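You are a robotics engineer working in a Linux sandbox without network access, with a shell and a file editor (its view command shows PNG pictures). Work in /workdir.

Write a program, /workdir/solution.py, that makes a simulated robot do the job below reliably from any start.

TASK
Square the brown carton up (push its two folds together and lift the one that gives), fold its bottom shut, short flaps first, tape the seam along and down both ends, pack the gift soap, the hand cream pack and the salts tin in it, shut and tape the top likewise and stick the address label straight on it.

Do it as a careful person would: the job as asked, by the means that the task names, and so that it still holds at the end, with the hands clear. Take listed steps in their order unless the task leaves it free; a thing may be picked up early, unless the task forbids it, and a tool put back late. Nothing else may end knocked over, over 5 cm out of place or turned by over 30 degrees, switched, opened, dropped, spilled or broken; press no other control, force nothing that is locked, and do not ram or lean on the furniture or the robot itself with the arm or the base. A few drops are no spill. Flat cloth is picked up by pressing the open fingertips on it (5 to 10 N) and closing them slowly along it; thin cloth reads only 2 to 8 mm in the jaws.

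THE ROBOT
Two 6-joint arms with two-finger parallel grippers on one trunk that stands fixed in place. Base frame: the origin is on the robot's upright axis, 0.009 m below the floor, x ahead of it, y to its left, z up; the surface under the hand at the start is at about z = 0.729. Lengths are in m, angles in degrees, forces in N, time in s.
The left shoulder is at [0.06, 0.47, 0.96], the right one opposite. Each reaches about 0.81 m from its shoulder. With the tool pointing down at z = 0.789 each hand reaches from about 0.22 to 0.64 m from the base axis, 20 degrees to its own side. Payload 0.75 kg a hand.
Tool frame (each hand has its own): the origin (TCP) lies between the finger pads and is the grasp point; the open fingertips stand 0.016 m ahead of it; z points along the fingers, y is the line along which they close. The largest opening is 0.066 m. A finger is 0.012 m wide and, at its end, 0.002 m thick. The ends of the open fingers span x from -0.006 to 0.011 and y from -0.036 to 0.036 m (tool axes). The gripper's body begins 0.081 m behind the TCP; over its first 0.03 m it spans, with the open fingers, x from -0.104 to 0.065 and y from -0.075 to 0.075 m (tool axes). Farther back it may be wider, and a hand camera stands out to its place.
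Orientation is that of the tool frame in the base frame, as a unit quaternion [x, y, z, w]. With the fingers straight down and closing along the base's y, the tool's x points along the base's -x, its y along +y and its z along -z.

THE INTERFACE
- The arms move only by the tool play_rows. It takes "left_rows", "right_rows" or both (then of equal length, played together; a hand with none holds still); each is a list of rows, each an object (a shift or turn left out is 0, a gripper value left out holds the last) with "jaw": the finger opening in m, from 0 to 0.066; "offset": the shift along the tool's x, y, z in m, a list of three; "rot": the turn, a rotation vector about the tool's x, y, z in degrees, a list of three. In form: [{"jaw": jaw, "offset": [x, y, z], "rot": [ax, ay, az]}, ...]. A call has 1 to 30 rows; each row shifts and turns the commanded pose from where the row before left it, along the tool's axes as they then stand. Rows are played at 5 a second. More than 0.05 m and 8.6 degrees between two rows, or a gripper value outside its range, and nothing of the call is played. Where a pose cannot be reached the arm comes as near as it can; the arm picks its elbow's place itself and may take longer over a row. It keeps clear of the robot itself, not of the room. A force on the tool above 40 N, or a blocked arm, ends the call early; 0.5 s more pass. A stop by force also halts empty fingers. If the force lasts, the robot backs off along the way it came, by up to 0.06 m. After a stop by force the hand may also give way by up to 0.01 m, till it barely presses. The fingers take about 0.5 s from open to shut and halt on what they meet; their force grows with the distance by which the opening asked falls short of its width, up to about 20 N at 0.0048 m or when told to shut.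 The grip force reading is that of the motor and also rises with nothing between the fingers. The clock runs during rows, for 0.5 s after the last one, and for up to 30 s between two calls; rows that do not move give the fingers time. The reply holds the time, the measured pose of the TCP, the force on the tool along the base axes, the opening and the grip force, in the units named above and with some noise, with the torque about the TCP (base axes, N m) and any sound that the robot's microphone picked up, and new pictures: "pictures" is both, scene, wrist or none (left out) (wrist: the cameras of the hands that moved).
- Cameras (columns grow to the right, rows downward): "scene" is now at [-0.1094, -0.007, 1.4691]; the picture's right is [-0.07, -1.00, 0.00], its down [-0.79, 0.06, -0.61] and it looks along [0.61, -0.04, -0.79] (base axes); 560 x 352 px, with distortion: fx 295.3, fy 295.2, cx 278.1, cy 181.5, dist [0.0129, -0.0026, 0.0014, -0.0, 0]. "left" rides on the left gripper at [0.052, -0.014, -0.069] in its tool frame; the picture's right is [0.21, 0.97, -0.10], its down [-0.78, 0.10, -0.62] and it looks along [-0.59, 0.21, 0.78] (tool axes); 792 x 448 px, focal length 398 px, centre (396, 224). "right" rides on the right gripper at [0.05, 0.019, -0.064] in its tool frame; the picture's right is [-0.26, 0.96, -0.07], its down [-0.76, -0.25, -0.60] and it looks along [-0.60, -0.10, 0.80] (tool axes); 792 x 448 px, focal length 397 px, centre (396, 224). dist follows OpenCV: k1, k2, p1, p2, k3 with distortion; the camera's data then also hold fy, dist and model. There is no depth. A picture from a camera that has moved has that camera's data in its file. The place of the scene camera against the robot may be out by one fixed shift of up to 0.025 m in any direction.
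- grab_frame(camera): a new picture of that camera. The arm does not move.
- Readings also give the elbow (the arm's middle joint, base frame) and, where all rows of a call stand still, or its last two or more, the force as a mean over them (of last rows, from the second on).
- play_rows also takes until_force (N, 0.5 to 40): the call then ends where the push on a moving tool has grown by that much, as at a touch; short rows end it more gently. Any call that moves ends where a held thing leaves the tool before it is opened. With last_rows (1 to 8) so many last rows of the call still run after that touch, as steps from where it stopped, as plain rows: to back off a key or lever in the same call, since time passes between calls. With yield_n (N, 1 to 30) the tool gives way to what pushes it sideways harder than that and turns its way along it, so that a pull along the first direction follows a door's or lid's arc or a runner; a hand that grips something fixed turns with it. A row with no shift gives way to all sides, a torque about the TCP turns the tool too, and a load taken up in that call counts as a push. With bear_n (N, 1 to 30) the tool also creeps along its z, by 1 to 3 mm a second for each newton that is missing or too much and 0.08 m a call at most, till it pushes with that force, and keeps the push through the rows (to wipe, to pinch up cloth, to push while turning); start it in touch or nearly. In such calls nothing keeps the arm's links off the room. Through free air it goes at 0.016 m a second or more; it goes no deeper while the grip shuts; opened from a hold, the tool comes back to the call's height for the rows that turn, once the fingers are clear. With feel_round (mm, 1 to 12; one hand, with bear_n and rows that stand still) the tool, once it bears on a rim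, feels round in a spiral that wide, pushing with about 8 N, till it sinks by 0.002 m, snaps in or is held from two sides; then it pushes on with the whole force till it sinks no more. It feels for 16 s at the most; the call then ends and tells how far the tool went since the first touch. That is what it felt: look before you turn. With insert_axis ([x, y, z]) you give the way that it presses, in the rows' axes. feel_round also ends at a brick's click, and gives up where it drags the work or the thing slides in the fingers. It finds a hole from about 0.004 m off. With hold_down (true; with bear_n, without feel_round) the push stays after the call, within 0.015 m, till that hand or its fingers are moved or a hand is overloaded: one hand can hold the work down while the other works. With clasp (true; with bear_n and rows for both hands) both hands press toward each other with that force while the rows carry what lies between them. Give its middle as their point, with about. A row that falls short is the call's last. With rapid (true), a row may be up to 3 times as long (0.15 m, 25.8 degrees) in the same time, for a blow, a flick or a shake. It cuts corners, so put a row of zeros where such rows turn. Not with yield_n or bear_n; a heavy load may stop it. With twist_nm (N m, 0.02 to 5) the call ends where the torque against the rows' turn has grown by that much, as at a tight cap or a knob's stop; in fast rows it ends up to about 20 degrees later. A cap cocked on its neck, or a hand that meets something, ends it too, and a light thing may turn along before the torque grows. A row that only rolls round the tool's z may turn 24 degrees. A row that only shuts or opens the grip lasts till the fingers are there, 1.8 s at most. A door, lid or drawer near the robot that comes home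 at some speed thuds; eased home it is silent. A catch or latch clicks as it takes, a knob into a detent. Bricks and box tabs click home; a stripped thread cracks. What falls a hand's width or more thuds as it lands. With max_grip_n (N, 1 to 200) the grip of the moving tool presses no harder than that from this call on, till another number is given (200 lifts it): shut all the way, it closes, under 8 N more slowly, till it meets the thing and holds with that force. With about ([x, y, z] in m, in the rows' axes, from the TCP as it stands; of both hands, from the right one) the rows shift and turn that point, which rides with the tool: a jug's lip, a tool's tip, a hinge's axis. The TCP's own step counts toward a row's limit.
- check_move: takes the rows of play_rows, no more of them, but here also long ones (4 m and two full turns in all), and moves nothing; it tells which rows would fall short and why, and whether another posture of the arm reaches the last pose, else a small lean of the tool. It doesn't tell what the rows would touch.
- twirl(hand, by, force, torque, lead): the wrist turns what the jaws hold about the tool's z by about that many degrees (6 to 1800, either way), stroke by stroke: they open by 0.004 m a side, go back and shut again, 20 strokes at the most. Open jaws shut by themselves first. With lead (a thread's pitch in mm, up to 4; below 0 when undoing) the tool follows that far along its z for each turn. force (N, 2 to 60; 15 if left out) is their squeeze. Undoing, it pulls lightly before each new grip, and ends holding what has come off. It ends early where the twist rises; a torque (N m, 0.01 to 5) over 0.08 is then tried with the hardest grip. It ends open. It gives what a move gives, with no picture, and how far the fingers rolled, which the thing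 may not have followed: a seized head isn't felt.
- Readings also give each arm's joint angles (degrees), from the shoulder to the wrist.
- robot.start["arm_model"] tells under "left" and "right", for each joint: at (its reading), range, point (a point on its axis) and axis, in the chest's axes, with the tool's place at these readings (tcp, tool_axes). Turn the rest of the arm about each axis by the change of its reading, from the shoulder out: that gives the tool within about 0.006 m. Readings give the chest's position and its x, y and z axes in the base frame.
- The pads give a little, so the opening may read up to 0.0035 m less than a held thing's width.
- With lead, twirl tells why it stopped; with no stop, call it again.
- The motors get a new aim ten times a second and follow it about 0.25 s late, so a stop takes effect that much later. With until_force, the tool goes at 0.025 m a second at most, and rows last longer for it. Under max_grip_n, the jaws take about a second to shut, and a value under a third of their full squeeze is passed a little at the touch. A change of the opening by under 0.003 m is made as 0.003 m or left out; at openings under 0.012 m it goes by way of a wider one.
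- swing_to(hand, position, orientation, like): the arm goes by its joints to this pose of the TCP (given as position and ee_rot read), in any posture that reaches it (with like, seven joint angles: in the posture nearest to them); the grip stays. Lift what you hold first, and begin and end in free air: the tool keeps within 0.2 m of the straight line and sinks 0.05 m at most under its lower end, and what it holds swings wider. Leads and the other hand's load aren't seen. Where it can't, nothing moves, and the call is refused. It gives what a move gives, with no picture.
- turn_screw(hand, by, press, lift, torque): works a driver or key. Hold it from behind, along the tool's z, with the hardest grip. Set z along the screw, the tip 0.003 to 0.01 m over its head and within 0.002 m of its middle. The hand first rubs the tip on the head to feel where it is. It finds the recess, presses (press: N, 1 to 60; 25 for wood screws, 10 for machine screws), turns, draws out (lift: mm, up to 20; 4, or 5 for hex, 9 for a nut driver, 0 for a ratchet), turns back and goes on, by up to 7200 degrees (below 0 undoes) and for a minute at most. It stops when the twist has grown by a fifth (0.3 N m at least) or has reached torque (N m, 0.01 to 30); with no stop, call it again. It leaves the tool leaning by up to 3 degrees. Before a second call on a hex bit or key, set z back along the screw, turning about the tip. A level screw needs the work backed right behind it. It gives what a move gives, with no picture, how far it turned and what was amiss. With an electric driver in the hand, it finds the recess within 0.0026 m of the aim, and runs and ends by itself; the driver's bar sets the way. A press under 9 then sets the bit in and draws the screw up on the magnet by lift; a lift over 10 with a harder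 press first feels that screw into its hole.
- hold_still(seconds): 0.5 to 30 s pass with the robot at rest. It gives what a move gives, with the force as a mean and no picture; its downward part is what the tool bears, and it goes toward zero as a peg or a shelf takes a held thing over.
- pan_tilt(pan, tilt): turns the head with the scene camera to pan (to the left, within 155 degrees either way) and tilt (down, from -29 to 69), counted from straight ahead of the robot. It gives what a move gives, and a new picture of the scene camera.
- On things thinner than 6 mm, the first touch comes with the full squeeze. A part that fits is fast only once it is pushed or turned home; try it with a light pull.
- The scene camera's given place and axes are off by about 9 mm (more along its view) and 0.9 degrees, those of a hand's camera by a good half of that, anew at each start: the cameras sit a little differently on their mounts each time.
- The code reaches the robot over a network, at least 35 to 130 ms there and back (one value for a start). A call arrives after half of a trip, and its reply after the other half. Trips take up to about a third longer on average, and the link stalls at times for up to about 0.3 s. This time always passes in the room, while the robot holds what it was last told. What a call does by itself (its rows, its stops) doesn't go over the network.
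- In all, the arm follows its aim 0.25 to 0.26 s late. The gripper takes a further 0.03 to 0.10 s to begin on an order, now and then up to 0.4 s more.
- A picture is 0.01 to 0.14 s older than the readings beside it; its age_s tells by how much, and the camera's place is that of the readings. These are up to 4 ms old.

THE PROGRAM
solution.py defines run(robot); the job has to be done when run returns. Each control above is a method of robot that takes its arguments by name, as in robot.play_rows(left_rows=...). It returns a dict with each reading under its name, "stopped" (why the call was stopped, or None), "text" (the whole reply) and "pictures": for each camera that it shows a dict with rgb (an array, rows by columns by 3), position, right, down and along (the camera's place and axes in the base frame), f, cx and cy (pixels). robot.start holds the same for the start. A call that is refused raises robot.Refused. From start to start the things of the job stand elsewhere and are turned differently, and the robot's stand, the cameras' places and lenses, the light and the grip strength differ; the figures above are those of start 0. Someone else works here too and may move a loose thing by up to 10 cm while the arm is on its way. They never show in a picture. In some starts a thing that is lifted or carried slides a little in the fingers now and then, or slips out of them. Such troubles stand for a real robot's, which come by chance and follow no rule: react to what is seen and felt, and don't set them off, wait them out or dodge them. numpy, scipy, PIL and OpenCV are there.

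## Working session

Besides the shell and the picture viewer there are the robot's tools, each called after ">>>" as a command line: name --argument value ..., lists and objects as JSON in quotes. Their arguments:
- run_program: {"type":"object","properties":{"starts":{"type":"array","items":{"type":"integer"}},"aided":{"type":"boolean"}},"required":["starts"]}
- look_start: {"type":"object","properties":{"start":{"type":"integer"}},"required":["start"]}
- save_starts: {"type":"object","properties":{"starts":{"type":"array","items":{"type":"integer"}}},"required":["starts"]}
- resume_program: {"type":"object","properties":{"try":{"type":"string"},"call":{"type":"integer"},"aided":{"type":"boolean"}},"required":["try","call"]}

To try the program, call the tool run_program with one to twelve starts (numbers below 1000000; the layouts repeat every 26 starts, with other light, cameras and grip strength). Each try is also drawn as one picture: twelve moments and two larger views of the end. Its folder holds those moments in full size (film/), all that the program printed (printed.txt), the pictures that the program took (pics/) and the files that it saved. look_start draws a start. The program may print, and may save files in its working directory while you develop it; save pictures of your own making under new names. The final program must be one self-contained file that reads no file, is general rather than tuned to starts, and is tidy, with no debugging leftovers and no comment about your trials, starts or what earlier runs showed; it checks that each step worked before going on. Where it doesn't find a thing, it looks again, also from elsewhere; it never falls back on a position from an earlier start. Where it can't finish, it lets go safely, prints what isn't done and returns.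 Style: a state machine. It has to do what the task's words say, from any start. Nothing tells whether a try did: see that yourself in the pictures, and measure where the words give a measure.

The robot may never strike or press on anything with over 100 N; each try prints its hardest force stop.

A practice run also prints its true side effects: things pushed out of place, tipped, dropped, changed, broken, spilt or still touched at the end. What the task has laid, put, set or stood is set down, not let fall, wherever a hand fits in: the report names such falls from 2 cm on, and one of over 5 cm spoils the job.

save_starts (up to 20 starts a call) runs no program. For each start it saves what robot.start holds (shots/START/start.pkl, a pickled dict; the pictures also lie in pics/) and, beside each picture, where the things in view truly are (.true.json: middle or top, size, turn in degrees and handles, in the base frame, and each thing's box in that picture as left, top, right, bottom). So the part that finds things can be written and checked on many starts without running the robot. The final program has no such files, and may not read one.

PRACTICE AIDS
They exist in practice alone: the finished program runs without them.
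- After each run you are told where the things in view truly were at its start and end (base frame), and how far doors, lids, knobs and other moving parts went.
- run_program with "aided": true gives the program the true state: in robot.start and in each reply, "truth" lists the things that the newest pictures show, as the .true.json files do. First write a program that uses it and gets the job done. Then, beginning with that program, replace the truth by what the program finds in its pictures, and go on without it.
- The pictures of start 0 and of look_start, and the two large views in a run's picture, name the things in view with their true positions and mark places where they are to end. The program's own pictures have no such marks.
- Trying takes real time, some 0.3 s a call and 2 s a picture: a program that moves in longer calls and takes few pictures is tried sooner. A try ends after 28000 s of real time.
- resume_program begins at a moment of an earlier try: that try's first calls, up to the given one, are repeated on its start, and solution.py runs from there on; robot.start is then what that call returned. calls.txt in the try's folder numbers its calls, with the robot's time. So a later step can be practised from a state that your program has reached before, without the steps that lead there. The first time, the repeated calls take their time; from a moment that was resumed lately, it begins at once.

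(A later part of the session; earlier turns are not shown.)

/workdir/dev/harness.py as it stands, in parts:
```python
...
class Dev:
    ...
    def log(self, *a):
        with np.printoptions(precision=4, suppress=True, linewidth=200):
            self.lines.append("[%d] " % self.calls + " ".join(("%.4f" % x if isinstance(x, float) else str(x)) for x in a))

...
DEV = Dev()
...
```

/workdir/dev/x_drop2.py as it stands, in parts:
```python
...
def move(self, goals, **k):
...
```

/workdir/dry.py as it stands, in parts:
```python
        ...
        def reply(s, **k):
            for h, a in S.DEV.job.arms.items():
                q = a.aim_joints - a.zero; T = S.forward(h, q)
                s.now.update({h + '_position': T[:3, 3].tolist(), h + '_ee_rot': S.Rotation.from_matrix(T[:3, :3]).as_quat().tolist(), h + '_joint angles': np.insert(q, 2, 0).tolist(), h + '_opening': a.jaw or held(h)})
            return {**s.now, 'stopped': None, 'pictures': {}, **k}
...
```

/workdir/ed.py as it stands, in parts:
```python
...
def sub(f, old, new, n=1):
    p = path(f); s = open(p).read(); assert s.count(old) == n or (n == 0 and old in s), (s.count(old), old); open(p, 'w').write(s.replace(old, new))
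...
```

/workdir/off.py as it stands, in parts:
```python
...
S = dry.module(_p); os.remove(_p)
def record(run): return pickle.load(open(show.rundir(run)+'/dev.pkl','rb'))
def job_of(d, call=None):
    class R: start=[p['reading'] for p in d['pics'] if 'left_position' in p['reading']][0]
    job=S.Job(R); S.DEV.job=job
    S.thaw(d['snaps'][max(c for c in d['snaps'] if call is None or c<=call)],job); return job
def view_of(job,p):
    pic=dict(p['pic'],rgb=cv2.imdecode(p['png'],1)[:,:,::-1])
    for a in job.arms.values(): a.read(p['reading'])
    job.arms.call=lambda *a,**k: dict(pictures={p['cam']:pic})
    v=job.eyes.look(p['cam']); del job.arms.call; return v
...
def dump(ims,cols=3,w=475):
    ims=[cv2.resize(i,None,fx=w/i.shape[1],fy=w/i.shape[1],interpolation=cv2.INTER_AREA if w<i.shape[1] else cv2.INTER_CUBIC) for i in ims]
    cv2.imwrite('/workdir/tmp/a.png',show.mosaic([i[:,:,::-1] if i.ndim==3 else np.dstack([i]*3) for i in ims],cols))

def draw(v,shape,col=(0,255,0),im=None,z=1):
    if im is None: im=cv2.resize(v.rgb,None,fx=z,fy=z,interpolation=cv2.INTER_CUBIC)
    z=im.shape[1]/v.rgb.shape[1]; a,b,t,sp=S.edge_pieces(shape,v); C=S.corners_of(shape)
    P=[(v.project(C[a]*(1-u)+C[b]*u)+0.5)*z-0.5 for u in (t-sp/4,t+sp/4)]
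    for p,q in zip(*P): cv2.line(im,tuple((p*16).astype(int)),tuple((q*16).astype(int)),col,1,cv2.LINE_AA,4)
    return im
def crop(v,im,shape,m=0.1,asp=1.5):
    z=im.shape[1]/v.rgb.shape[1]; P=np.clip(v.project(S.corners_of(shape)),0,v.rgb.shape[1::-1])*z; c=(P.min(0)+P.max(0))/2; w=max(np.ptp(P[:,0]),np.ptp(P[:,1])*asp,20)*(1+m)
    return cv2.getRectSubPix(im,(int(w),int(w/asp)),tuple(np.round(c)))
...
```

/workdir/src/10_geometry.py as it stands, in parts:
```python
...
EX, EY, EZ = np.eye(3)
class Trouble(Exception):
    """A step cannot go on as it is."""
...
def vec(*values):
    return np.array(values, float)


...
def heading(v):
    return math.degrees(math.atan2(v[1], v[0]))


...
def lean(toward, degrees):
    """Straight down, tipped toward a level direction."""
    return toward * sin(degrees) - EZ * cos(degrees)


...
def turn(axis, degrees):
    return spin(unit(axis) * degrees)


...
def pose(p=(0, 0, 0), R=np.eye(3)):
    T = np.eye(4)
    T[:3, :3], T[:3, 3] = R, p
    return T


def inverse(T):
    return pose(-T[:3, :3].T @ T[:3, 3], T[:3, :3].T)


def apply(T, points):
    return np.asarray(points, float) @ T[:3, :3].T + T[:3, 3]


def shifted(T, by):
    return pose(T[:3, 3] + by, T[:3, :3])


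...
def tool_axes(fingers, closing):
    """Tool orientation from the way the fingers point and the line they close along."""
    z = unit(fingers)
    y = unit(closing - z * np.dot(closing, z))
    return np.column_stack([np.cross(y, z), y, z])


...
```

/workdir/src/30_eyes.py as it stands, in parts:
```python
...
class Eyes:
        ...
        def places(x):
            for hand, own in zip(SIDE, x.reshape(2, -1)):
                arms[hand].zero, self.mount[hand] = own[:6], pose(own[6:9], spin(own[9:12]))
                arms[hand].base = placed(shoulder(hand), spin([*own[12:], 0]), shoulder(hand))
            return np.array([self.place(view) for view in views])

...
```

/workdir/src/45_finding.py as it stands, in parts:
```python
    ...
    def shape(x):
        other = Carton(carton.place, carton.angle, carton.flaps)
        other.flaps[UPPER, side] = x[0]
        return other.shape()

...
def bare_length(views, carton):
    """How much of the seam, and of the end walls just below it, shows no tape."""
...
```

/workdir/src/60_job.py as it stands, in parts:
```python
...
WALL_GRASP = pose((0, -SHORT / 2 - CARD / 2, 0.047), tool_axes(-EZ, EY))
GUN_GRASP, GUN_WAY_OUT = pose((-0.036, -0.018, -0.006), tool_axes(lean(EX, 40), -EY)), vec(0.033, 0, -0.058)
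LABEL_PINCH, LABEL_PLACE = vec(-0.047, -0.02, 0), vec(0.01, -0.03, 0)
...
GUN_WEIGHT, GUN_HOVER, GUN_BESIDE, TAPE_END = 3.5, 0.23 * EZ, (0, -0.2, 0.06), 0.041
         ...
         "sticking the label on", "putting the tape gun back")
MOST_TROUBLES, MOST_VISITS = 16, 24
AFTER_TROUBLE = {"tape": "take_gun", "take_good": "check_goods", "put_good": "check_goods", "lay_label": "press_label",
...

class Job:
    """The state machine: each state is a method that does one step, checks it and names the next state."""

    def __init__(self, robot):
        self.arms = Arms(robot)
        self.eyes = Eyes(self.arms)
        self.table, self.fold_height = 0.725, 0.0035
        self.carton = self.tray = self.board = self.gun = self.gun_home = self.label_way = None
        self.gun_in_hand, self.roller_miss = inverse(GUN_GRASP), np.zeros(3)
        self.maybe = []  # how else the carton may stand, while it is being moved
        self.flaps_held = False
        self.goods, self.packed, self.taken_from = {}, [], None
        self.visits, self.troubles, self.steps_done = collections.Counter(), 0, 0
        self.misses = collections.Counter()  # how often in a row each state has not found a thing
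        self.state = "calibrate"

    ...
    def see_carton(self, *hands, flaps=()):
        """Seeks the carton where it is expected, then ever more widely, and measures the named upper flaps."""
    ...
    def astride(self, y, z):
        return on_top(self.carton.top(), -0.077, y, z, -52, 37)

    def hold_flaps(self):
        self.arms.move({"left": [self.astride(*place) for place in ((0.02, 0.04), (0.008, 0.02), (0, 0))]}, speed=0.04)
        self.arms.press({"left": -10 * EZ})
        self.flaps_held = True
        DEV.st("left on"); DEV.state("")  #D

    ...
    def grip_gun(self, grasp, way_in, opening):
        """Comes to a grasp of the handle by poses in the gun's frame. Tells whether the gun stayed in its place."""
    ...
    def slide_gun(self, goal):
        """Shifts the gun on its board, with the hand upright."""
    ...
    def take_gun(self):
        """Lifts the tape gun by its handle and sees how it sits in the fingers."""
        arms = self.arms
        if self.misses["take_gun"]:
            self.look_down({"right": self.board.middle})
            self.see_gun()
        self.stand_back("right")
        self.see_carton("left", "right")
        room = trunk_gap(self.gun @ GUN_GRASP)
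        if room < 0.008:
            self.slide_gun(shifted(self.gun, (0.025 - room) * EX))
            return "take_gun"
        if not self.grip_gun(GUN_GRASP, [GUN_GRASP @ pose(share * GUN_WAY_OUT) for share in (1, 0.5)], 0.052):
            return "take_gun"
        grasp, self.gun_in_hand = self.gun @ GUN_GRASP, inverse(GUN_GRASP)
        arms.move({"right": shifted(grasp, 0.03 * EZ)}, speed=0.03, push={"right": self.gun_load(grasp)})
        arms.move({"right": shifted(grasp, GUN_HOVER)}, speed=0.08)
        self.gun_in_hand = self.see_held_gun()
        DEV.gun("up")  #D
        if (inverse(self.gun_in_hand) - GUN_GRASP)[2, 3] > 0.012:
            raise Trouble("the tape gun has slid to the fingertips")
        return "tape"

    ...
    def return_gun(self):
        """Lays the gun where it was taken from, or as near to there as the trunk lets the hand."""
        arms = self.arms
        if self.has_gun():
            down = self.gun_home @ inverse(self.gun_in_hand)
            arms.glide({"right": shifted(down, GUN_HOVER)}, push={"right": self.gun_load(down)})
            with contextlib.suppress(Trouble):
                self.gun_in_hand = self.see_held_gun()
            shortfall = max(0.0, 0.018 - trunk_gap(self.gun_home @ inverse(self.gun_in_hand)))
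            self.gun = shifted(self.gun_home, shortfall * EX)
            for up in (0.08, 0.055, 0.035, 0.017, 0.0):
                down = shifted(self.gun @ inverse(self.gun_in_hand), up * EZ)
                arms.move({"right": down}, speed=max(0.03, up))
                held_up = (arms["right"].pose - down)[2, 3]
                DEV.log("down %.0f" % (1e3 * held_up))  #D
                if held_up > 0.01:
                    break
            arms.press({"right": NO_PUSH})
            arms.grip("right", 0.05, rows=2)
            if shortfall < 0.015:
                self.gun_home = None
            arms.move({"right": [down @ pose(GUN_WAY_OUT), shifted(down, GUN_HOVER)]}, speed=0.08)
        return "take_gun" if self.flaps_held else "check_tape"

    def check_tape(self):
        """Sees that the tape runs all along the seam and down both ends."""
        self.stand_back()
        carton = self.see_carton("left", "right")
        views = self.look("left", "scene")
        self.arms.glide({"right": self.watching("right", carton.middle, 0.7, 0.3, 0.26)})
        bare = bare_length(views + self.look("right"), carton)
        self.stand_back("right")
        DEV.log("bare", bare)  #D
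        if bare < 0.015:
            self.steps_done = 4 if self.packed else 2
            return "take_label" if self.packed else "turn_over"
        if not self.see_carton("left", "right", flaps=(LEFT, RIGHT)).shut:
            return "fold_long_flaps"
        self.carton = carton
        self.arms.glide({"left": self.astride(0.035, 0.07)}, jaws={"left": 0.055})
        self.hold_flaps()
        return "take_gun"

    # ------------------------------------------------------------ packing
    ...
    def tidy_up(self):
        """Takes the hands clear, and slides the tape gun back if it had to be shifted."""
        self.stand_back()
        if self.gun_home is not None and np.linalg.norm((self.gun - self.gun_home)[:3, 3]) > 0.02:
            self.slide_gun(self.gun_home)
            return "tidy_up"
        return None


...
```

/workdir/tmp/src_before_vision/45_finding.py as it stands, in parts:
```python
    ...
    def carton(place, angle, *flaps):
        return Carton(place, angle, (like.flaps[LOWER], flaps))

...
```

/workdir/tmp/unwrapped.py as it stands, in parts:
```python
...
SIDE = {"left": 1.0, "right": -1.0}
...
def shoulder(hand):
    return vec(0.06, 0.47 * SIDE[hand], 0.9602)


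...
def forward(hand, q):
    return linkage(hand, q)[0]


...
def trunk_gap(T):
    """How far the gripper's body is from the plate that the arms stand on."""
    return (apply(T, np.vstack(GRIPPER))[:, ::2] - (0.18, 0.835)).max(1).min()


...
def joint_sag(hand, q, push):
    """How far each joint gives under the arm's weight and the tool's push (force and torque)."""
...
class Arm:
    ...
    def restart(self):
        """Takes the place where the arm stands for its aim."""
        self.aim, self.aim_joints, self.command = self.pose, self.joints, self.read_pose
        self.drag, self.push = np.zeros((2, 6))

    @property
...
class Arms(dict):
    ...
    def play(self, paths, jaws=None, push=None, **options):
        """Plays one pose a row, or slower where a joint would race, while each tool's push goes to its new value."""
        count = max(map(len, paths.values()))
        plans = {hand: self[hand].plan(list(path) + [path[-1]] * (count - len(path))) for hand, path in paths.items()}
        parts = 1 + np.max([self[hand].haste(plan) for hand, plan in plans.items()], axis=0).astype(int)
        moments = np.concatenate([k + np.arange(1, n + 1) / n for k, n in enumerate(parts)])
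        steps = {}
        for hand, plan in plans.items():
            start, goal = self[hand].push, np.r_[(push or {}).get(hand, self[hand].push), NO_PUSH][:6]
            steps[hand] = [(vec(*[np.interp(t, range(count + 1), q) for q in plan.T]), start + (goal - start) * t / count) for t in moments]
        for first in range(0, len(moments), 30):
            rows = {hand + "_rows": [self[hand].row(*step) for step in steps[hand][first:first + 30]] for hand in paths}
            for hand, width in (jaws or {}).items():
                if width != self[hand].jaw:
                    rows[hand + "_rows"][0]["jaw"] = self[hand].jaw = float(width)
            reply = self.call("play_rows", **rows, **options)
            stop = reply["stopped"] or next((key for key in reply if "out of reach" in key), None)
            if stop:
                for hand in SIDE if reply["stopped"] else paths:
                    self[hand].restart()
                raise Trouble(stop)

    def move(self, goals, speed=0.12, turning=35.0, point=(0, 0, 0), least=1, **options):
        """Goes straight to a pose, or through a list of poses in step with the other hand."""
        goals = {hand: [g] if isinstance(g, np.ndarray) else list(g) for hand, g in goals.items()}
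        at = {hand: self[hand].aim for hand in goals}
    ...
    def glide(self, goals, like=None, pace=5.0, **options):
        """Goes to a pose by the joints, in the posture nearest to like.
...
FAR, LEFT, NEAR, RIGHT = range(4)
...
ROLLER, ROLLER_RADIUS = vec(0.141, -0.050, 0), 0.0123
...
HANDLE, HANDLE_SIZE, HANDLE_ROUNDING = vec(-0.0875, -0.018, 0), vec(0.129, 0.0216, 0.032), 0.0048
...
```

```bash
cd /workdir && cat ed.py && ./py - <<'P'
from ed import *
sub(20,'''        self.aim, self.aim_joints, self.command = self.pose, self.joints, self.read_pose
        self.drag, self.push = np.zeros((2, 6))
''','''        self.aim, self.aim_joints = self.pose, self.joints
        self.drag, self.push = np.zeros((2, 6))
        self.halted()

    def halted(self):
        """After a stop, the robot's own command is the one that just carries the arm where it stands."""
        self.command = forward(self.hand, self.read_joints - joint_sag(self.hand, self.joints, np.zeros(6)))
''')
sub(20,'''            if stop:
                for hand in SIDE if reply["stopped"] else paths:
                    self[hand].restart()
                raise Trouble(stop)
''','''            if stop:
                for hand in SIDE:
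                    if hand in paths:
                        self[hand].restart()
                    elif reply["stopped"]:
                        self[hand].halted()
                raise Trouble(stop)
''')
sub(45,'< 0.36)','< 0.22)')
sub(60,'''GUN_GRASP, GUN_WAY_OUT = pose((-0.036, -0.018, -0.006), tool_axes(lean(EX, 40), -EY)), vec(0.033, 0, -0.058)''',
'''GUN_GRASP, GUN_WAY_OUT = pose((-0.036, -0.018, -0.006), tool_axes(lean(EX, 40), -EY)), vec(-0.012, 0, 0.066)''')
sub(60,'''class Job:
''','''def handy(gun, grasp):
    """The gun's place, turned and shifted as far as it takes to keep the wrist off its stop and the hand off the trunk."""
    bearing = heading((gun @ grasp)[:3, 3] - shoulder("right"))
    gun = pose(gun[:3, 3], turn(EZ, min(0.0, bearing - 15 - heading(gun[:, 0]))) @ gun[:3, :3])
    return shifted(gun, max(0.0, 0.022 - trunk_gap(gun @ grasp)) * EX)


def gun_shift(gun, other):
    """How far an end of the gun goes between two places."""
    return np.linalg.norm(apply(gun, [HANDLE, ROLLER]) - apply(other, [HANDLE, ROLLER]), axis=1).max()


class Job:
''')
sub(60,'''        room = trunk_gap(self.gun @ GUN_GRASP)
        if room < 0.008:
            self.slide_gun(shifted(self.gun, (0.025 - room) * EX))
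            return "take_gun"
        if not self.grip_gun(GUN_GRASP, [GUN_GRASP @ pose(share * GUN_WAY_OUT) for share in (1, 0.5)], 0.052):
''','''        place = handy(self.gun, GUN_GRASP)
        if gun_shift(self.gun, place) > 0.014:
            self.slide_gun(place)
            return "take_gun"
        if not self.grip_gun(GUN_GRASP, [shifted(GUN_GRASP, share * GUN_WAY_OUT) for share in (1, 0.5)], 0.052):
''')
sub(60,'''or as near to there as the trunk lets the hand.''','''or as near to there as the hand can get.''')
sub(60,'''            down = self.gun_home @ inverse(self.gun_in_hand)
            arms.glide(''','''            down = handy(self.gun_home, GUN_GRASP) @ inverse(self.gun_in_hand)
            arms.glide(''')
sub(60,'''            shortfall = max(0.0, 0.018 - trunk_gap(self.gun_home @ inverse(self.gun_in_hand)))
            self.gun = shifted(self.gun_home, shortfall * EX)
''','''            self.gun = handy(self.gun_home, inverse(self.gun_in_hand))
''')
sub(60,'''            if shortfall < 0.015:
                self.gun_home = None
            arms.move({"right": [down @ pose(GUN_WAY_OUT), shifted(down, GUN_HOVER)]}, speed=0.08)
''','''            if gun_shift(self.gun, self.gun_home) < 0.015:
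                self.gun_home = None
            arms.move({"right": [shifted(down, self.gun[:3, :3] @ way) for way in (GUN_WAY_OUT, GUN_HOVER)]}, speed=0.08)
''')
sub(60,'''np.linalg.norm((self.gun - self.gun_home)[:3, 3]) > 0.02:''','''gun_shift(self.gun, self.gun_home) > 0.025:''')
sub(60,'''        self.flaps_held = False
        self.goods''','''        self.flaps_held, self.strips = False, 0  # strips: how often the upper end has been taped
        self.goods''')
sub(60,'''        self.flaps_held = False
        arms.move({"left": shifted(arms["left"].aim, vec(0, 0.05, 0.06))}''','''        self.flaps_held, self.strips = False, self.strips + 1
        arms.move({"left": shifted(arms["left"].aim, vec(0, 0.05, 0.06))}''')
sub(60,'''        if bare < 0.015:
            self.steps_done = 4 if self.packed else 2
            return "take_label" if self.packed else "turn_over"
        if not self.see_carton("left", "right", flaps=(LEFT, RIGHT)).shut:
            return "fold_long_flaps"
        self.carton = carton
        self.arms.glide({"left": self.astride(0.035, 0.07)}, jaws={"left": 0.055})
        self.hold_flaps()
        return "take_gun"
''','''        if bare > 0.015:
            if not self.see_carton("left", "right", flaps=(LEFT, RIGHT)).shut:
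                return "fold_long_flaps"
            self.carton = carton
            if self.strips < MOST_STRIPS:
                self.arms.glide({"left": self.astride(0.035, 0.07)}, jaws={"left": 0.055})
                self.hold_flaps()
                return "take_gun"
            print(f"Perhaps not done: the flaps stay shut, but no tape shows along {100 * bare:.0f} cm")
        self.steps_done, self.strips = 4 if self.packed else 2, 0
        return "take_label" if self.packed else "turn_over"
''')
sub(60,'MOST_TROUBLES, MOST_VISITS = 16, 24','MOST_TROUBLES, MOST_VISITS, MOST_STRIPS = 16, 24, 3')
P
cat src/10_geometry.py | head -60; ./mk.py aid && ./py dry.py | cut -c1-160 | tail -30
```

```text
"""helpers for editing src: put(file, 'def name', text) replaces a def/class block; sub(file, old, new)"""
import re, glob
def path(f): return glob.glob('/workdir/src/%s*' % f)[0] if str(f)[0].isdigit() else '/workdir/' + f
def sub(f, old, new, n=1):
    p = path(f); s = open(p).read(); assert s.count(old) == n or (n == 0 and old in s), (s.count(old), old); open(p, 'w').write(s.replace(old, new))
def put(f, text, after=None):
    """replaces the def of the same name and indent (first line of text), or adds it after another def / at the end"""
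    p = path(f); L = open(p).read().split('\n'); text = text.strip('\n')
    m = re.search(r'^( *)(def|class) (\w+)', text, re.M); ind = m.group(1)
    def span(name):
        for i, l in enumerate(L):
            if re.match(r'%s(def|class) %s\b' % (ind, name), l):
                j = i + 1
                while j < len(L) and (not L[j].strip() or L[j].startswith(ind + ' ')): j += 1
                while not L[j - 1].strip(): j -= 1
                while L[i - 1].startswith(ind + '@'): i -= 1
                return i, j
    s = span(m.group(3)); gap = [''] * (1 if ind else 2)
    if s: L[s[0]:s[1]] = text.split('\n')
    elif after: j = span(after)[1]; L[j:j] = gap + text.split('\n')
    else:
        while not L[-1].strip(): L.pop()
        L += gap + text.split('\n') + ['']
    open(p, 'w').write('\n'.join(L))
def puts(f, text, after=None):
    ind = re.search(r'^( *)(def|class) ', text, re.M).group(1)
    for part in re.split(r'\n\n+(?=%s(?:def|class|@)\b)' % ind, text.strip('\n')):
        put(f, part, after); after = re.search(r'(?:def|class) (\w+)', part).group(1)
def drop(f, name, ind='    '):
    put(f, '%sdef %s(): @@DROP' % (ind, name)); p = path(f); s = open(p).read()
    open(p, 'w').write(re.sub(r'\n\n+ *def \w+\(\): @@DROP', '', s))
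"""Makes up a gift parcel: squares, closes and tapes a carton, packs it, shuts it and labels it."""
import collections
import contextlib
import copy
import functools
import itertools
import math

import cv2
import numpy as np
from scipy import ndimage, optimize, sparse, spatial
from scipy.sparse.csgraph import connected_components
from scipy.spatial.transform import Rotation

# ---------------------------------------------------------------- geometry

EX, EY, EZ = np.eye(3)


class Trouble(Exception):
    """A step cannot go on as it is."""


class Unseen(Trouble):
    """A thing is not found in the pictures."""


def vec(*values):
    return np.array(values, float)


def unit(v):
    return np.asarray(v, float) / np.linalg.norm(v)


def sin(degrees):
    return math.sin(math.radians(degrees))


def cos(degrees):
    return math.cos(math.radians(degrees))


def wrap(degrees, period=360.0):
    return (degrees + period / 2) % period - period / 2


def heading(v):
    return math.degrees(math.atan2(v[1], v[0]))


def level(degrees):
    return vec(cos(degrees), sin(degrees), 0)


def lean(toward, degrees):
    """Straight down, tipped toward a level direction."""
    return toward * sin(degrees) - EZ * cos(degrees)


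dry 4 420 None stand_up r platform 6(2)@35;
dry 5 420 None stand_up r platform 3(2)@35;
dry 7 420 None stand_up r platform 7(2)@35;
dry 9 417 None stand_up r platform 6(2)@35;
dry 11 420 None take_good l lim 214:8,22,112,3,57,-170; stand_up r platform 6(2)@35;
dry 12 419 None stand_up r platform 5(2)@35;
dry 15 418 None take_good l lim 198:2,36,103,6,65,-170;
dry 16 418 None take_good l lim 193:20,21,105,-2,64,170; take_gun r platform 2(3)@96;
dry 17 422 None stand_up r platform 6(2)@35;
dry 20 421 None stand_up r platform 3(2)@35;
dry 22 419 None stand_up r platform 3(2)@35;
dry 23 436 None stand_up r platform 5(2)@35; take_label r platform 2(4)@363; tidy_up r gun -8(1)@430;
dry 24 420 None make_room l lim 7:40,66,39,8,70,24;
```

```bash
cd /workdir && ./mk.py && python3 -m py_compile solution.py && echo ok
```

```text
ok
```

>>> run_program --starts '[117,119,120,127,106,58]' --aided true

```text
start 117: the program ran to its end; ended at 1112 s after 760 calls; force stops 0; side effects: none; picture: runs/091_start117/film.png
truly, at the start (base frame, m): brown carton middle [0.406, -0.008, 0.726], turned -100.0 degrees; gift soap middle [0.371, 0.337, 0.746], turned 76.0 degrees; brown carton inside top [0.362, 0.0, 0.803], turned -100.0 degrees; hand cream pack middle [0.445, 0.309, 0.745], turned 51.0 degrees; salts tin middle [0.497, 0.264, 0.752], turned -7.0 degrees; address label middle [0.395, -0.5, 0.807], turned -101.0 degrees; brown carton back bottom flap middle [0.291, -0.139, 0.735], turned to 0.0 degrees (shut 90.0, open 0.0); order tray middle [0.438, 0.285, 0.73], turned -125.0 degrees; brown carton front bottom flap middle [0.319, 0.008, 0.726], turned to 0.0 degrees (shut 90.0, open 0.0); brown carton left bottom flap middle [0.329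, 0.042, 0.732], turned to 0.0 degrees (shut 90.0, open 0.0); brown carton back wall middle [0.379, -0.155, 0.735], turned to 178.0 degrees (shut 90.0, open 0.0); brown carton left wall middle [0.412, 0.027, 0.732], turned to 2.0 degrees (shut 90.0, open 0.0); brown carton left top flap middle [0.496, 0.011, 0.732], turned to 0.0 degrees (shut 90.0, open 0.0); brown carton back top flap middle [0.466, -0.171, 0.735], turned to 0.0 degrees (shut 90.0, open 0.0); brown carton front top flap middle [0.493, -0.024, 0.726], turned to 0.0 degrees (shut 90.0, open 0.0); carton leaflet middle [0.726, 0.239, 0.857], turned -94.0 degrees
truly, at the end (base frame, m): brown carton middle [0.431, 0.042, 0.777], turned -27.0 degrees; address label middle [0.393, -0.059, 0.829], turned -116.0 degrees; red tape gun middle [0.422, -0.358, 0.761], turned -10.0 degrees; brown carton back top flap middle [0.385, -0.064, 0.827], turned to 90.2 degrees (shut 90.0, open 0.0); brown carton left top flap middle [0.334, 0.006, 0.823], turned to 89.9 degrees (shut 90.0, open 0.0); order tray middle [0.437, 0.285, 0.73], turned -125.0 degrees; brown carton back wall middle [0.368, -0.098, 0.776], turned to 92.3 degrees (shut 90.0, open 0.0); brown carton front top flap middle [0.414, 0.008, 0.827], turned to 90.2 degrees (shut 90.0, open 0.0); tape board middle [0.403, -0.43, 0.728], turned -101.0 degrees; label feeder middle [0.42, -0.505, 0.77], turned -101.0 degrees; brown carton left wall middle [0.3, 0.022, 0.777], turned to 87.7 degrees (shut 90.0, open 0.0); brown carton right top flap middle [0.465, -0.063, 0.823], turned to 89.9 degrees (shut 90.0, open 0.0); brown carton right wall middle [0.499, -0.079, 0.777], turned to 87.7 degrees (shut 90.0, open 0.0)
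truly, parts that move: brown carton back bottom flap turns from 90 (shut) to 0 (open) degrees: 0 at the start, -4.7 to 90.4 on the way, 90 at the end; brown carton front bottom flap turns from 90 (shut) to 0 (open) degrees: 0 at the start, 0 to 90.3 on the way, 90 at the end; brown carton left bottom flap turns from 90 (shut) to 0 (open) degrees: 0 at the start, 0 to 144.9 on the way, 89.8 at the end; brown carton back wall turns from 90 (shut) to 0 (open) degrees: 178 at the start, 45 to 178 on the way, 92.3 at the end; brown carton left wall turns from 90 (shut) to 0 (open) degrees: 2 at the start, 2 to 135 on the way, 87.7 at the end; brown carton left top flap turns from 90 (shut) to 0 (open) degrees: 0 at the start, 0 to 125.3 on the way, 89.9 at the end; brown carton back top flap turns from 90 (shut) to 0 (open) degrees: 0 at the start, -3.7 to 90.3 on the way, 90.2 at the end; brown carton front top flap turns from 90 (shut) to 0 (open) degrees: 0 at the start, 0 to 90.3 on the way, 90.2 at the end

start 119: the program ran to its end; ended at 1159 s after 758 calls; force stops 0; side effects: none; picture: runs/091_start119/film.png
truly, at the start (base frame, m): brown carton middle [0.483, 0.067, 0.73], turned -94.0 degrees; gift soap middle [0.403, 0.439, 0.748], turned -168.0 degrees; brown carton inside top [0.438, 0.07, 0.807], turned -94.0 degrees; hand cream pack middle [0.458, 0.381, 0.751], turned 23.0 degrees; salts tin middle [0.491, 0.307, 0.755], turned 43.0 degrees; address label middle [0.509, -0.408, 0.812], turned -95.0 degrees; brown carton back bottom flap middle [0.384, -0.077, 0.74], turned to 0.0 degrees (shut 90.0, open 0.0); brown carton back wall middle [0.472, -0.083, 0.74], turned to 178.0 degrees (shut 90.0, open 0.0); brown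 carton front bottom flap middle [0.394, 0.073, 0.73], turned to 0.0 degrees (shut 90.0, open 0.0); brown carton left bottom flap middle [0.4, 0.108, 0.737], turned to 0.0 degrees (shut 90.0, open 0.0); brown carton back top flap middle [0.561, -0.089, 0.74], turned to 0.0 degrees (shut 90.0, open 0.0); brown carton left wall middle [0.485, 0.102, 0.737], turned to 2.0 degrees (shut 90.0, open 0.0); red tape gun middle [0.516, -0.263, 0.766], turned -5.0 degrees; brown carton front top flap middle [0.571, 0.061, 0.73], turned to 0.0 degrees (shut 90.0, open 0.0); brown carton left top flap middle [0.57, 0.096, 0.737], turned to 0.0 degrees (shut 90.0, open 0.0); order tray middle [0.451, 0.369, 0.734], turned -153.0 degrees
truly, at the end (base frame, m): brown carton middle [0.411, 0.056, 0.781], turned -25.0 degrees; address label middle [0.378, -0.048, 0.834], turned -113.0 degrees; brown carton left top flap middle [0.316, 0.017, 0.828], turned to 89.9 degrees (shut 90.0, open 0.0); brown carton back top flap middle [0.37, -0.051, 0.832], turned to 90.2 degrees (shut 90.0, open 0.0); brown carton front top flap middle [0.396, 0.022, 0.832], turned to 90.2 degrees (shut 90.0, open 0.0); brown carton back wall middle [0.354, -0.086, 0.781], turned to 92.6 degrees (shut 90.0, open 0.0); brown carton left wall middle [0.281, 0.031, 0.781], turned to 87.4 degrees (shut 90.0, open 0.0); order tray middle [0.451, 0.369, 0.734], turned -153.0 degrees; brown carton right top flap middle [0.449, -0.047, 0.828], turned to 89.9 degrees (shut 90.0, open 0.0); red tape gun middle [0.517, -0.265, 0.766], turned -3.0 degrees; label feeder middle [0.535, -0.411, 0.774], turned -95.0 degrees; tape board middle [0.511, -0.338, 0.733], turned -95.0 degrees; brown carton right wall middle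 [0.484, -0.061, 0.781], turned to 87.4 degrees (shut 90.0, open 0.0); brown carton back bottom flap middle [0.37, -0.051, 0.73], turned to 90.0 degrees (shut 90.0, open 0.0)
truly, parts that move: brown carton back bottom flap turns from 90 (shut) to 0 (open) degrees: 0 at the start, -4.6 to 90.3 on the way, 90 at the end; brown carton back wall turns from 90 (shut) to 0 (open) degrees: 178 at the start, 45 to 178 on the way, 92.6 at the end; brown carton front bottom flap turns from 90 (shut) to 0 (open) degrees: 0 at the start, 0 to 90.3 on the way, 90 at the end; brown carton left bottom flap turns from 90 (shut) to 0 (open) degrees: 0 at the start, 0 to 146.4 on the way, 89.8 at the end; brown carton back top flap turns from 90 (shut) to 0 (open) degrees: 0 at the start, -2.8 to 90.3 on the way, 90.2 at the end; brown carton left wall turns from 90 (shut) to 0 (open) degrees: 2 at the start, 2 to 135 on the way, 87.4 at the end; brown carton front top flap turns from 90 (shut) to 0 (open) degrees: 0 at the start, 0 to 90.3 on the way, 90.2 at the end; brown carton left top flap turns from 90 (shut) to 0 (open) degrees: 0 at the start, 0 to 128.7 on the way, 89.9 at the end

start 120: the program ran to its end; ended at 1156 s after 774 calls; force stops 0; side effects: none; picture: runs/091_start120/film.png
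truly, at the start (base frame, m): brown carton middle [0.357, 0.097, 0.722], turned -89.0 degrees; gift soap middle [0.412, 0.348, 0.741], turned 149.0 degrees; brown carton inside top [0.312, 0.096, 0.799], turned -89.0 degrees; hand cream pack middle [0.444, 0.409, 0.742], turned 142.0 degrees; salts tin middle [0.444, 0.482, 0.747], turned 20.0 degrees; address label middle [0.393, -0.422, 0.803], turned -95.0 degrees; order tray middle [0.433, 0.411, 0.726], turned -10.0 degrees; brown carton back wall middle [0.359, -0.053, 0.731], turned to 178.0 degrees (shut 90.0, open 0.0); brown carton back bottom flap middle [0.27, -0.054, 0.731], turned to 0.0 degrees (shut 90.0, open 0.0); brown carton back top flap middle [0.448, -0.052, 0.731], turned to 0.0 degrees (shut 90.0, open 0.0); brown carton front bottom flap middle [0.268, 0.095, 0.722], turned to 0.0 degrees (shut 90.0, open 0.0); brown carton left wall middle [0.356, 0.132, 0.728], turned to 2.0 degrees (shut 90.0, open 0.0); brown carton front top flap middle [0.445, 0.098, 0.722], turned to 0.0 degrees (shut 90.0, open 0.0); brown carton left bottom flap middle [0.271, 0.131, 0.728], turned to 0.0 degrees (shut 90.0, open 0.0); brown carton left top flap middle [0.441, 0.133, 0.728], turned to 0.0 degrees (shut 90.0, open 0.0); red tape gun middle [0.399, -0.277, 0.757], turned -5.0 degrees
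truly, at the end (base frame, m): brown carton middle [0.421, 0.058, 0.773], turned -25.0 degrees; address label middle [0.384, -0.04, 0.825], turned -115.0 degrees; red tape gun middle [0.419, -0.277, 0.757], turned -4.0 degrees; label feeder middle [0.419, -0.424, 0.766], turned -95.0 degrees; tape board middle [0.394, -0.352, 0.724], turned -95.0 degrees; brown carton back top flap middle [0.378, -0.049, 0.823], turned to 90.2 degrees (shut 90.0, open 0.0); brown carton left top flap middle [0.325, 0.02, 0.819], turned to 89.9 degrees (shut 90.0, open 0.0); brown carton back wall middle [0.361, -0.084, 0.772], turned to 92.6 degrees (shut 90.0, open 0.0); brown carton front top flap middle [0.405, 0.023, 0.823], turned to 90.2 degrees (shut 90.0, open 0.0); brown carton left wall middle [0.29, 0.035, 0.773], turned to 87.4 degrees (shut 90.0, open 0.0); brown carton right top flap middle [0.457, -0.046, 0.819], turned to 89.9 degrees (shut 90.0, open 0.0); order tray middle [0.433, 0.411, 0.726], turned -10.0 degrees; brown carton right wall middle [0.492, -0.061, 0.773], turned to 87.4 degrees (shut 90.0, open 0.0)
truly, parts that move: brown carton back wall turns from 90 (shut) to 0 (open) degrees: 178 at the start, 45 to 178 on the way, 92.6 at the end; brown carton back bottom flap turns from 90 (shut) to 0 (open) degrees: 0 at the start, -4.4 to 90.3 on the way, 90 at the end; brown carton back top flap turns from 90 (shut) to 0 (open) degrees: 0 at the start, -1.3 to 90.3 on the way, 90.2 at the end; brown carton front bottom flap turns from 90 (shut) to 0 (open) degrees: 0 at the start, 0 to 90.3 on the way, 90 at the end; brown carton left wall turns from 90 (shut) to 0 (open) degrees: 2 at the start, 2 to 135 on the way, 87.4 at the end; brown carton front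 top flap turns from 90 (shut) to 0 (open) degrees: 0 at the start, 0 to 90.3 on the way, 90.2 at the end; brown carton left bottom flap turns from 90 (shut) to 0 (open) degrees: 0 at the start, 0 to 145.9 on the way, 89.8 at the end; brown carton left top flap turns from 90 (shut) to 0 (open) degrees: 0 at the start, 0 to 127.6 on the way, 89.9 at the end

start 127: the program ran to its end; ended at 1558 s after 1084 calls; force stops 0; side effects: none; picture: runs/091_start127/film.png
truly, at the start (base frame, m): brown carton middle [0.406, 0.01, 0.716], turned -101.0 degrees; gift soap middle [0.476, 0.282, 0.736], turned 121.0 degrees; brown carton inside top [0.362, 0.019, 0.793], turned -101.0 degrees; hand cream pack middle [0.399, 0.272, 0.737], turned -55.0 degrees; salts tin middle [0.318, 0.258, 0.74], turned -94.0 degrees; address label middle [0.353, -0.46, 0.798], turned -99.0 degrees; brown carton back wall middle [0.377, -0.137, 0.725], turned to 178.0 degrees (shut 90.0, open 0.0); brown carton back bottom flap middle [0.29, -0.12, 0.725], turned to 0.0 degrees (shut 90.0, open 0.0); brown carton front bottom flap middle [0.319, 0.027, 0.716], turned to 0.0 degrees (shut 90.0, open 0.0); brown carton back top flap middle [0.465, -0.154, 0.725], turned to 0.0 degrees (shut 90.0, open 0.0); order tray middle [0.401, 0.272, 0.72], turned 83.0 degrees; brown carton left wall middle [0.413, 0.045, 0.723], turned to 2.0 degrees (shut 90.0, open 0.0); brown carton left bottom flap middle [0.33, 0.061, 0.723], turned to 0.0 degrees (shut 90.0, open 0.0); brown carton front top flap middle [0.493, -0.007, 0.716], turned to 0.0 degrees (shut 90.0, open 0.0); brown carton left top flap middle [0.496, 0.029, 0.723], turned to 0.0 degrees (shut 90.0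, open 0.0); red tape gun middle [0.368, -0.315, 0.751], turned -9.0 degrees
truly, at the end (base frame, m): brown carton middle [0.424, 0.064, 0.767], turned -25.0 degrees; address label middle [0.39, -0.039, 0.819], turned -114.0 degrees; red tape gun middle [0.368, -0.314, 0.751], turned -9.0 degrees; label feeder middle [0.379, -0.464, 0.76], turned -99.0 degrees; order tray middle [0.401, 0.272, 0.72], turned 83.0 degrees; tape board middle [0.359, -0.39, 0.718], turned -99.0 degrees; brown carton back top flap middle [0.38, -0.043, 0.817], turned to 90.2 degrees (shut 90.0, open 0.0); brown carton back wall middle [0.364, -0.078, 0.767], turned to 92.6 degrees (shut 90.0, open 0.0); brown carton left top flap middle [0.328, 0.026, 0.814], turned to 89.9 degrees (shut 90.0, open 0.0); brown carton front top flap middle [0.408, 0.029, 0.817], turned to 90.2 degrees (shut 90.0, open 0.0); brown carton right top flap middle [0.46, -0.04, 0.814], turned to 89.9 degrees (shut 90.0, open 0.0); brown carton left wall middle [0.293, 0.041, 0.767], turned to 87.4 degrees (shut 90.0, open 0.0); brown carton right wall middle [0.495, -0.055, 0.767], turned to 87.4 degrees (shut 90.0, open 0.0)
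truly, parts that move: brown carton back wall turns from 90 (shut) to 0 (open) degrees: 178 at the start, 45 to 178 on the way, 92.6 at the end; brown carton back bottom flap turns from 90 (shut) to 0 (open) degrees: 0 at the start, -5 to 90.3 on the way, 90 at the end; brown carton front bottom flap turns from 90 (shut) to 0 (open) degrees: 0 at the start, 0 to 90.3 on the way, 90 at the end; brown carton back top flap turns from 90 (shut) to 0 (open) degrees: 0 at the start, -2.4 to 90.3 on the way, 90.2 at the end; brown carton left wall turns from 90 (shut) to 0 (open) degrees: 2 at the start, 2 to 135 on the way, 87.4 at the end; brown carton left bottom flap turns from 90 (shut) to 0 (open) degrees: 0 at the start, 0 to 146.8 on the way, 89.8 at the end; brown carton front top flap turns from 90 (shut) to 0 (open) degrees: 0 at the start, 0 to 90.3 on the way, 90.2 at the end; brown carton left top flap turns from 90 (shut) to 0 (open) degrees: 0 at the start, 0 to 128.1 on the way, 89.9 at the end
Perhaps not done: the flaps stay shut, but no tape shows along 3 cm

start 106: the program ran to its end; ended at 1199 s after 772 calls; force stops 0; side effects: none; picture: runs/091_start106/film.png
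truly, at the start (base frame, m): brown carton middle [0.437, 0.075, 0.727], turned -108.0 degrees; gift soap middle [0.531, 0.278, 0.745], turned 168.0 degrees; brown carton inside top [0.395, 0.089, 0.803], turned -108.0 degrees; hand cream pack middle [0.46, 0.292, 0.745], turned -97.0 degrees; salts tin middle [0.393, 0.302, 0.751], turned -108.0 degrees; address label middle [0.436, -0.504, 0.808], turned -89.0 degrees; order tray middle [0.457, 0.289, 0.731], turned 81.0 degrees; brown carton left bottom flap middle [0.368, 0.135, 0.733], turned to 0.0 degrees (shut 90.0, open 0.0); brown carton left wall middle [0.448, 0.109, 0.733], turned to 2.0 degrees (shut 90.0, open 0.0); carton leaflet middle [0.73, 0.271, 0.857], turned -92.0 degrees; brown carton left top flap middle [0.529, 0.082, 0.733], turned to 0.0 degrees (shut 90.0, open 0.0); brown carton front bottom flap middle [0.353, 0.103, 0.727], turned to 0.0 degrees (shut 90.0, open 0.0); brown carton back bottom flap middle [0.306, -0.04, 0.736], turned to 0.0 degrees (shut 90.0, open 0.0); brown carton back wall middle [0.391, -0.067, 0.736], turned to 178.0 degrees (shut 90.0, open 0.0); brown carton front top flap middle [0.522, 0.048, 0.727], turned to 0.0 degrees (shut 90.0, open 0.0); brown carton back top flap middle [0.475, -0.095, 0.736], turned to 0.0 degrees (shut 90.0, open 0.0)
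truly, at the end (base frame, m): brown carton middle [0.403, 0.03, 0.777], turned -25.0 degrees; address label middle [0.366, -0.072, 0.83], turned -114.0 degrees; red tape gun middle [0.431, -0.361, 0.762], turned 0.0 degrees; brown carton left top flap middle [0.307, -0.009, 0.824], turned to 89.9 degrees (shut 90.0, open 0.0); brown carton back top flap middle [0.36, -0.077, 0.828], turned to 90.2 degrees (shut 90.0, open 0.0); brown carton front top flap middle [0.387, -0.005, 0.828], turned to 90.2 degrees (shut 90.0, open 0.0); brown carton back wall middle [0.344, -0.112, 0.777], turned to 92.5 degrees (shut 90.0, open 0.0); order tray middle [0.457, 0.289, 0.731], turned 81.0 degrees; tape board middle [0.431, -0.434, 0.729], turned -89.0 degrees; brown carton left wall middle [0.272, 0.006, 0.777], turned to 87.5 degrees (shut 90.0, open 0.0); brown carton right top flap middle [0.44, -0.073, 0.824], turned to 89.9 degrees (shut 90.0, open 0.0); label feeder middle [0.462, -0.503, 0.77], turned -89.0 degrees; brown carton right wall middle [0.475, -0.088, 0.777], turned to 87.5 degrees (shut 90.0, open 0.0); brown carton back bottom flap middle [0.36, -0.077, 0.727], turned to 90.0 degrees (shut 90.0, open 0.0)
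truly, parts that move: brown carton left bottom flap turns from 90 (shut) to 0 (open) degrees: 0 at the start, 0 to 146.1 on the way, 89.8 at the end; brown carton left wall turns from 90 (shut) to 0 (open) degrees: 2 at the start, 2 to 135 on the way, 87.5 at the end; brown carton left top flap turns from 90 (shut) to 0 (open) degrees: 0 at the start, 0 to 125.6 on the way, 89.9 at the end; brown carton front bottom flap turns from 90 (shut) to 0 (open) degrees: 0 at the start, -0.1 to 90.3 on the way, 90 at the end; brown carton back bottom flap turns from 90 (shut) to 0 (open) degrees: 0 at the start, -6.9 to 90.3 on the way, 90 at the end; brown carton back wall turns from 90 (shut) to 0 (open) degrees: 178 at the start, 45 to 178 on the way, 92.5 at the end; brown carton front top flap turns from 90 (shut) to 0 (open) degrees: 0 at the start, 0 to 90.3 on the way, 90.2 at the end; brown carton back top flap turns from 90 (shut) to 0 (open) degrees: 0 at the start, -1.5 to 90.3 on the way, 90.2 at the end

start 58: the program ran to its end; ended at 1270 s after 799 calls; force stops 1, the hardest at 40 N; side effects: none; picture: runs/091_start58/film.png
truly, at the start (base frame, m): brown carton middle [0.425, 0.067, 0.725], turned -88.0 degrees; gift soap middle [0.527, 0.392, 0.745], turned -29.0 degrees; brown carton inside top [0.38, 0.066, 0.802], turned -88.0 degrees; hand cream pack middle [0.502, 0.33, 0.747], turned -36.0 degrees; salts tin middle [0.436, 0.286, 0.751], turned -50.0 degrees; address label middle [0.47, -0.418, 0.806], turned -86.0 degrees; brown carton back bottom flap middle [0.341, -0.085, 0.734], turned to 0.0 degrees (shut 90.0, open 0.0); brown carton back wall middle [0.429, -0.082, 0.734], turned to 178.0 degrees (shut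 90.0, open 0.0); brown carton front bottom flap middle [0.336, 0.065, 0.725], turned to 0.0 degrees (shut 90.0, open 0.0); brown carton left bottom flap middle [0.339, 0.1, 0.732], turned to 0.0 degrees (shut 90.0, open 0.0); brown carton left wall middle [0.424, 0.102, 0.732], turned to 2.0 degrees (shut 90.0, open 0.0); brown carton back top flap middle [0.518, -0.08, 0.734], turned to 0.0 degrees (shut 90.0, open 0.0); brown carton front top flap middle [0.513, 0.07, 0.725], turned to 0.0 degrees (shut 90.0, open 0.0); brown carton left top flap middle [0.509, 0.105, 0.732], turned to 0.0 degrees (shut 90.0, open 0.0); order tray middle [0.496, 0.343, 0.73], turned 134.0 degrees; red tape gun middle [0.453, -0.273, 0.76], turned 4.0 degrees
truly, at the end (base frame, m): brown carton middle [0.422, 0.053, 0.776], turned -26.0 degrees; address label middle [0.383, -0.048, 0.828], turned -115.0 degrees; brown carton left top flap middle [0.326, 0.016, 0.823], turned to 89.9 degrees (shut 90.0, open 0.0); brown carton front top flap middle [0.405, 0.018, 0.826], turned to 90.2 degrees (shut 90.0, open 0.0); red tape gun middle [0.455, -0.27, 0.76], turned 11.0 degrees; brown carton left wall middle [0.291, 0.031, 0.776], turned to 87.4 degrees (shut 90.0, open 0.0); brown carton back top flap middle [0.378, -0.054, 0.826], turned to 90.2 degrees (shut 90.0, open 0.0); brown carton back wall middle [0.361, -0.088, 0.776], turned to 92.6 degrees (shut 90.0, open 0.0); label feeder middle [0.496, -0.416, 0.769], turned -86.0 degrees; tape board middle [0.46, -0.348, 0.727], turned -86.0 degrees; order tray middle [0.496, 0.343, 0.73], turned 134.0 degrees; brown carton right top flap middle [0.457, -0.052, 0.823], turned to 89.9 degrees (shut 90.0, open 0.0); brown carton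 right wall middle [0.492, -0.067, 0.776], turned to 87.4 degrees (shut 90.0, open 0.0)
truly, parts that move: brown carton back bottom flap turns from 90 (shut) to 0 (open) degrees: 0 at the start, -4.4 to 90.3 on the way, 90 at the end; brown carton back wall turns from 90 (shut) to 0 (open) degrees: 178 at the start, 45 to 178 on the way, 92.6 at the end; brown carton front bottom flap turns from 90 (shut) to 0 (open) degrees: 0 at the start, 0 to 90.3 on the way, 90 at the end; brown carton left bottom flap turns from 90 (shut) to 0 (open) degrees: 0 at the start, 0 to 142.8 on the way, 89.8 at the end; brown carton left wall turns from 90 (shut) to 0 (open) degrees: 2 at the start, 2 to 135 on the way, 87.4 at the end; brown carton back top flap turns from 90 (shut) to 0 (open) degrees: 0 at the start, -1.8 to 90.3 on the way, 90.2 at the end; brown carton front top flap turns from 90 (shut) to 0 (open) degrees: 0 at the start, 0 to 90.3 on the way, 90.2 at the end; brown carton left top flap turns from 90 (shut) to 0 (open) degrees: 0 at the start, 0 to 126.5 on the way, 89.9 at the end
return_gun: stopped in row 3 (right hand): the force on the tool passed its limit at 40 N (the readings are from after the stop); the commanded pose is now the measured one
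```

```bash
cd /workdir && ./lg 91:127 120 'bare|==.*tape' | head; ./lg 91:58 150 | grep -B12 -A22 STOPPED | cut -c1-130; ./py - <<'P' 2>&1 | cut -c1-150
from off import *
d=record('91:127')
P=[p for p in d['pics'] if p['tag']=='check_tape']
calls=sorted(d['snaps']); import re
B=[int(re.match(r'\[(\d+)',l).group(1)) for l in open('runs/091_start127/log.txt') if 'bare' in l]
ims=[]
for c in B:
    G=[p for p in P if p['call']<=c][-6:]
    job=job_of(d,c)
    views=[view_of(job,p) for p in G]
    S.DEV.keep['tape']=[]
    b=S.bare_length(views[3:],job.carton)
    print(c,'%.2f'%b,' '.join('%2d'%(c*10) for c in S.DEV.keep['tape']))
    if b>0 and len(ims)<6:
        for v in views: ims.append(crop(v,draw(v,job.carton.shape(),z=2),job.carton.shape()))
dump(ims,3,450)
P
```

```text
233 == tape t=412
346 == check_tape t=528
355 bare 0.0000
568 == tape t=962
678 == check_tape t=1070
687 bare 0.0300
712 == tape t=1113
828 == check_tape t=1223
837 bare 0.0300
862 == tape t=1267
544 == hold_shut t=917
548  l p 327,19,850 e 5.3,-0.0,2.8 r -0,-1,0 F -1,2,7 j55.1
548  r p 369,-72,830 e -1.8,-0.3,-0.2 r 0,-0,-0 F -5,-6,5 j66.1
549 == take_gun t=928
563  r p 420,-292,755 e -3.3,0.5,-0.5 r 0,0,0 F -7,-3,8 j51.8
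568 == tape t=951
665 heard snap
673 == return_gun t=1058
677 down -2
678 down -2
679 down 0
680 down -0
681 STOPPED stopped in row 3 (right hand): the force on the tool passed its limit at 40 N (the readings are from after the stop); 
681 TROUBLE return_gun:1671 move:354 play:339 Trouble('stopped in row 3 (right hand): the force on the tool passed its limit at 40
687 == return_gun t=1084
691 down 1
692 down 1
693 down 2
694 down 0
695 down 4
698 == check_tape t=1102
707 bare 0.0000
707 == take_label t=1121
713 settle r p 420,-493,819 e -0.6,0.0,3.4 r -0,-0,0 F -8,4,7 j29.9
714 settle r p 421,-494,814 e 0.5,-0.1,-1.8 r 0,0,0 F -7,4,6 j29.9
715 settled r p 422,-494,816 e 1.0,-0.5,0.7 r -0,-0,-0 F -4,2,6 j29.9
719 == bring_label t=1148
725 settled r p 328,-61,893 e 0.4,-1.5,0.8 r 0,0,0 F -2,-6,8 j0.2
725 == lay_label t=1160
740 == press_label t=1190
798 == tidy_up t=1266
355 0.00  9  9  9  9  9  9  9  8  9  8  7  7  7  7  6  6  6  5  5  5  7 12 11 11  7  8  8
687 0.03 10 10 10  9  9  9  9  9  9  9  9  8  8  8  8  7  7  7  7  6  6 12 11 11  0  0  0
837 0.03 10 10 10 10 10 10 10  9  9  9  9  9  8  8  8  8  7  7  6  6  5 12 11 10  0  0  0
978 0.03 10  9 10 10  9  9  9  9  9  9  9  9  8  8  8  8  7  7  6  6  5 10 11 11  0  0  0
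```

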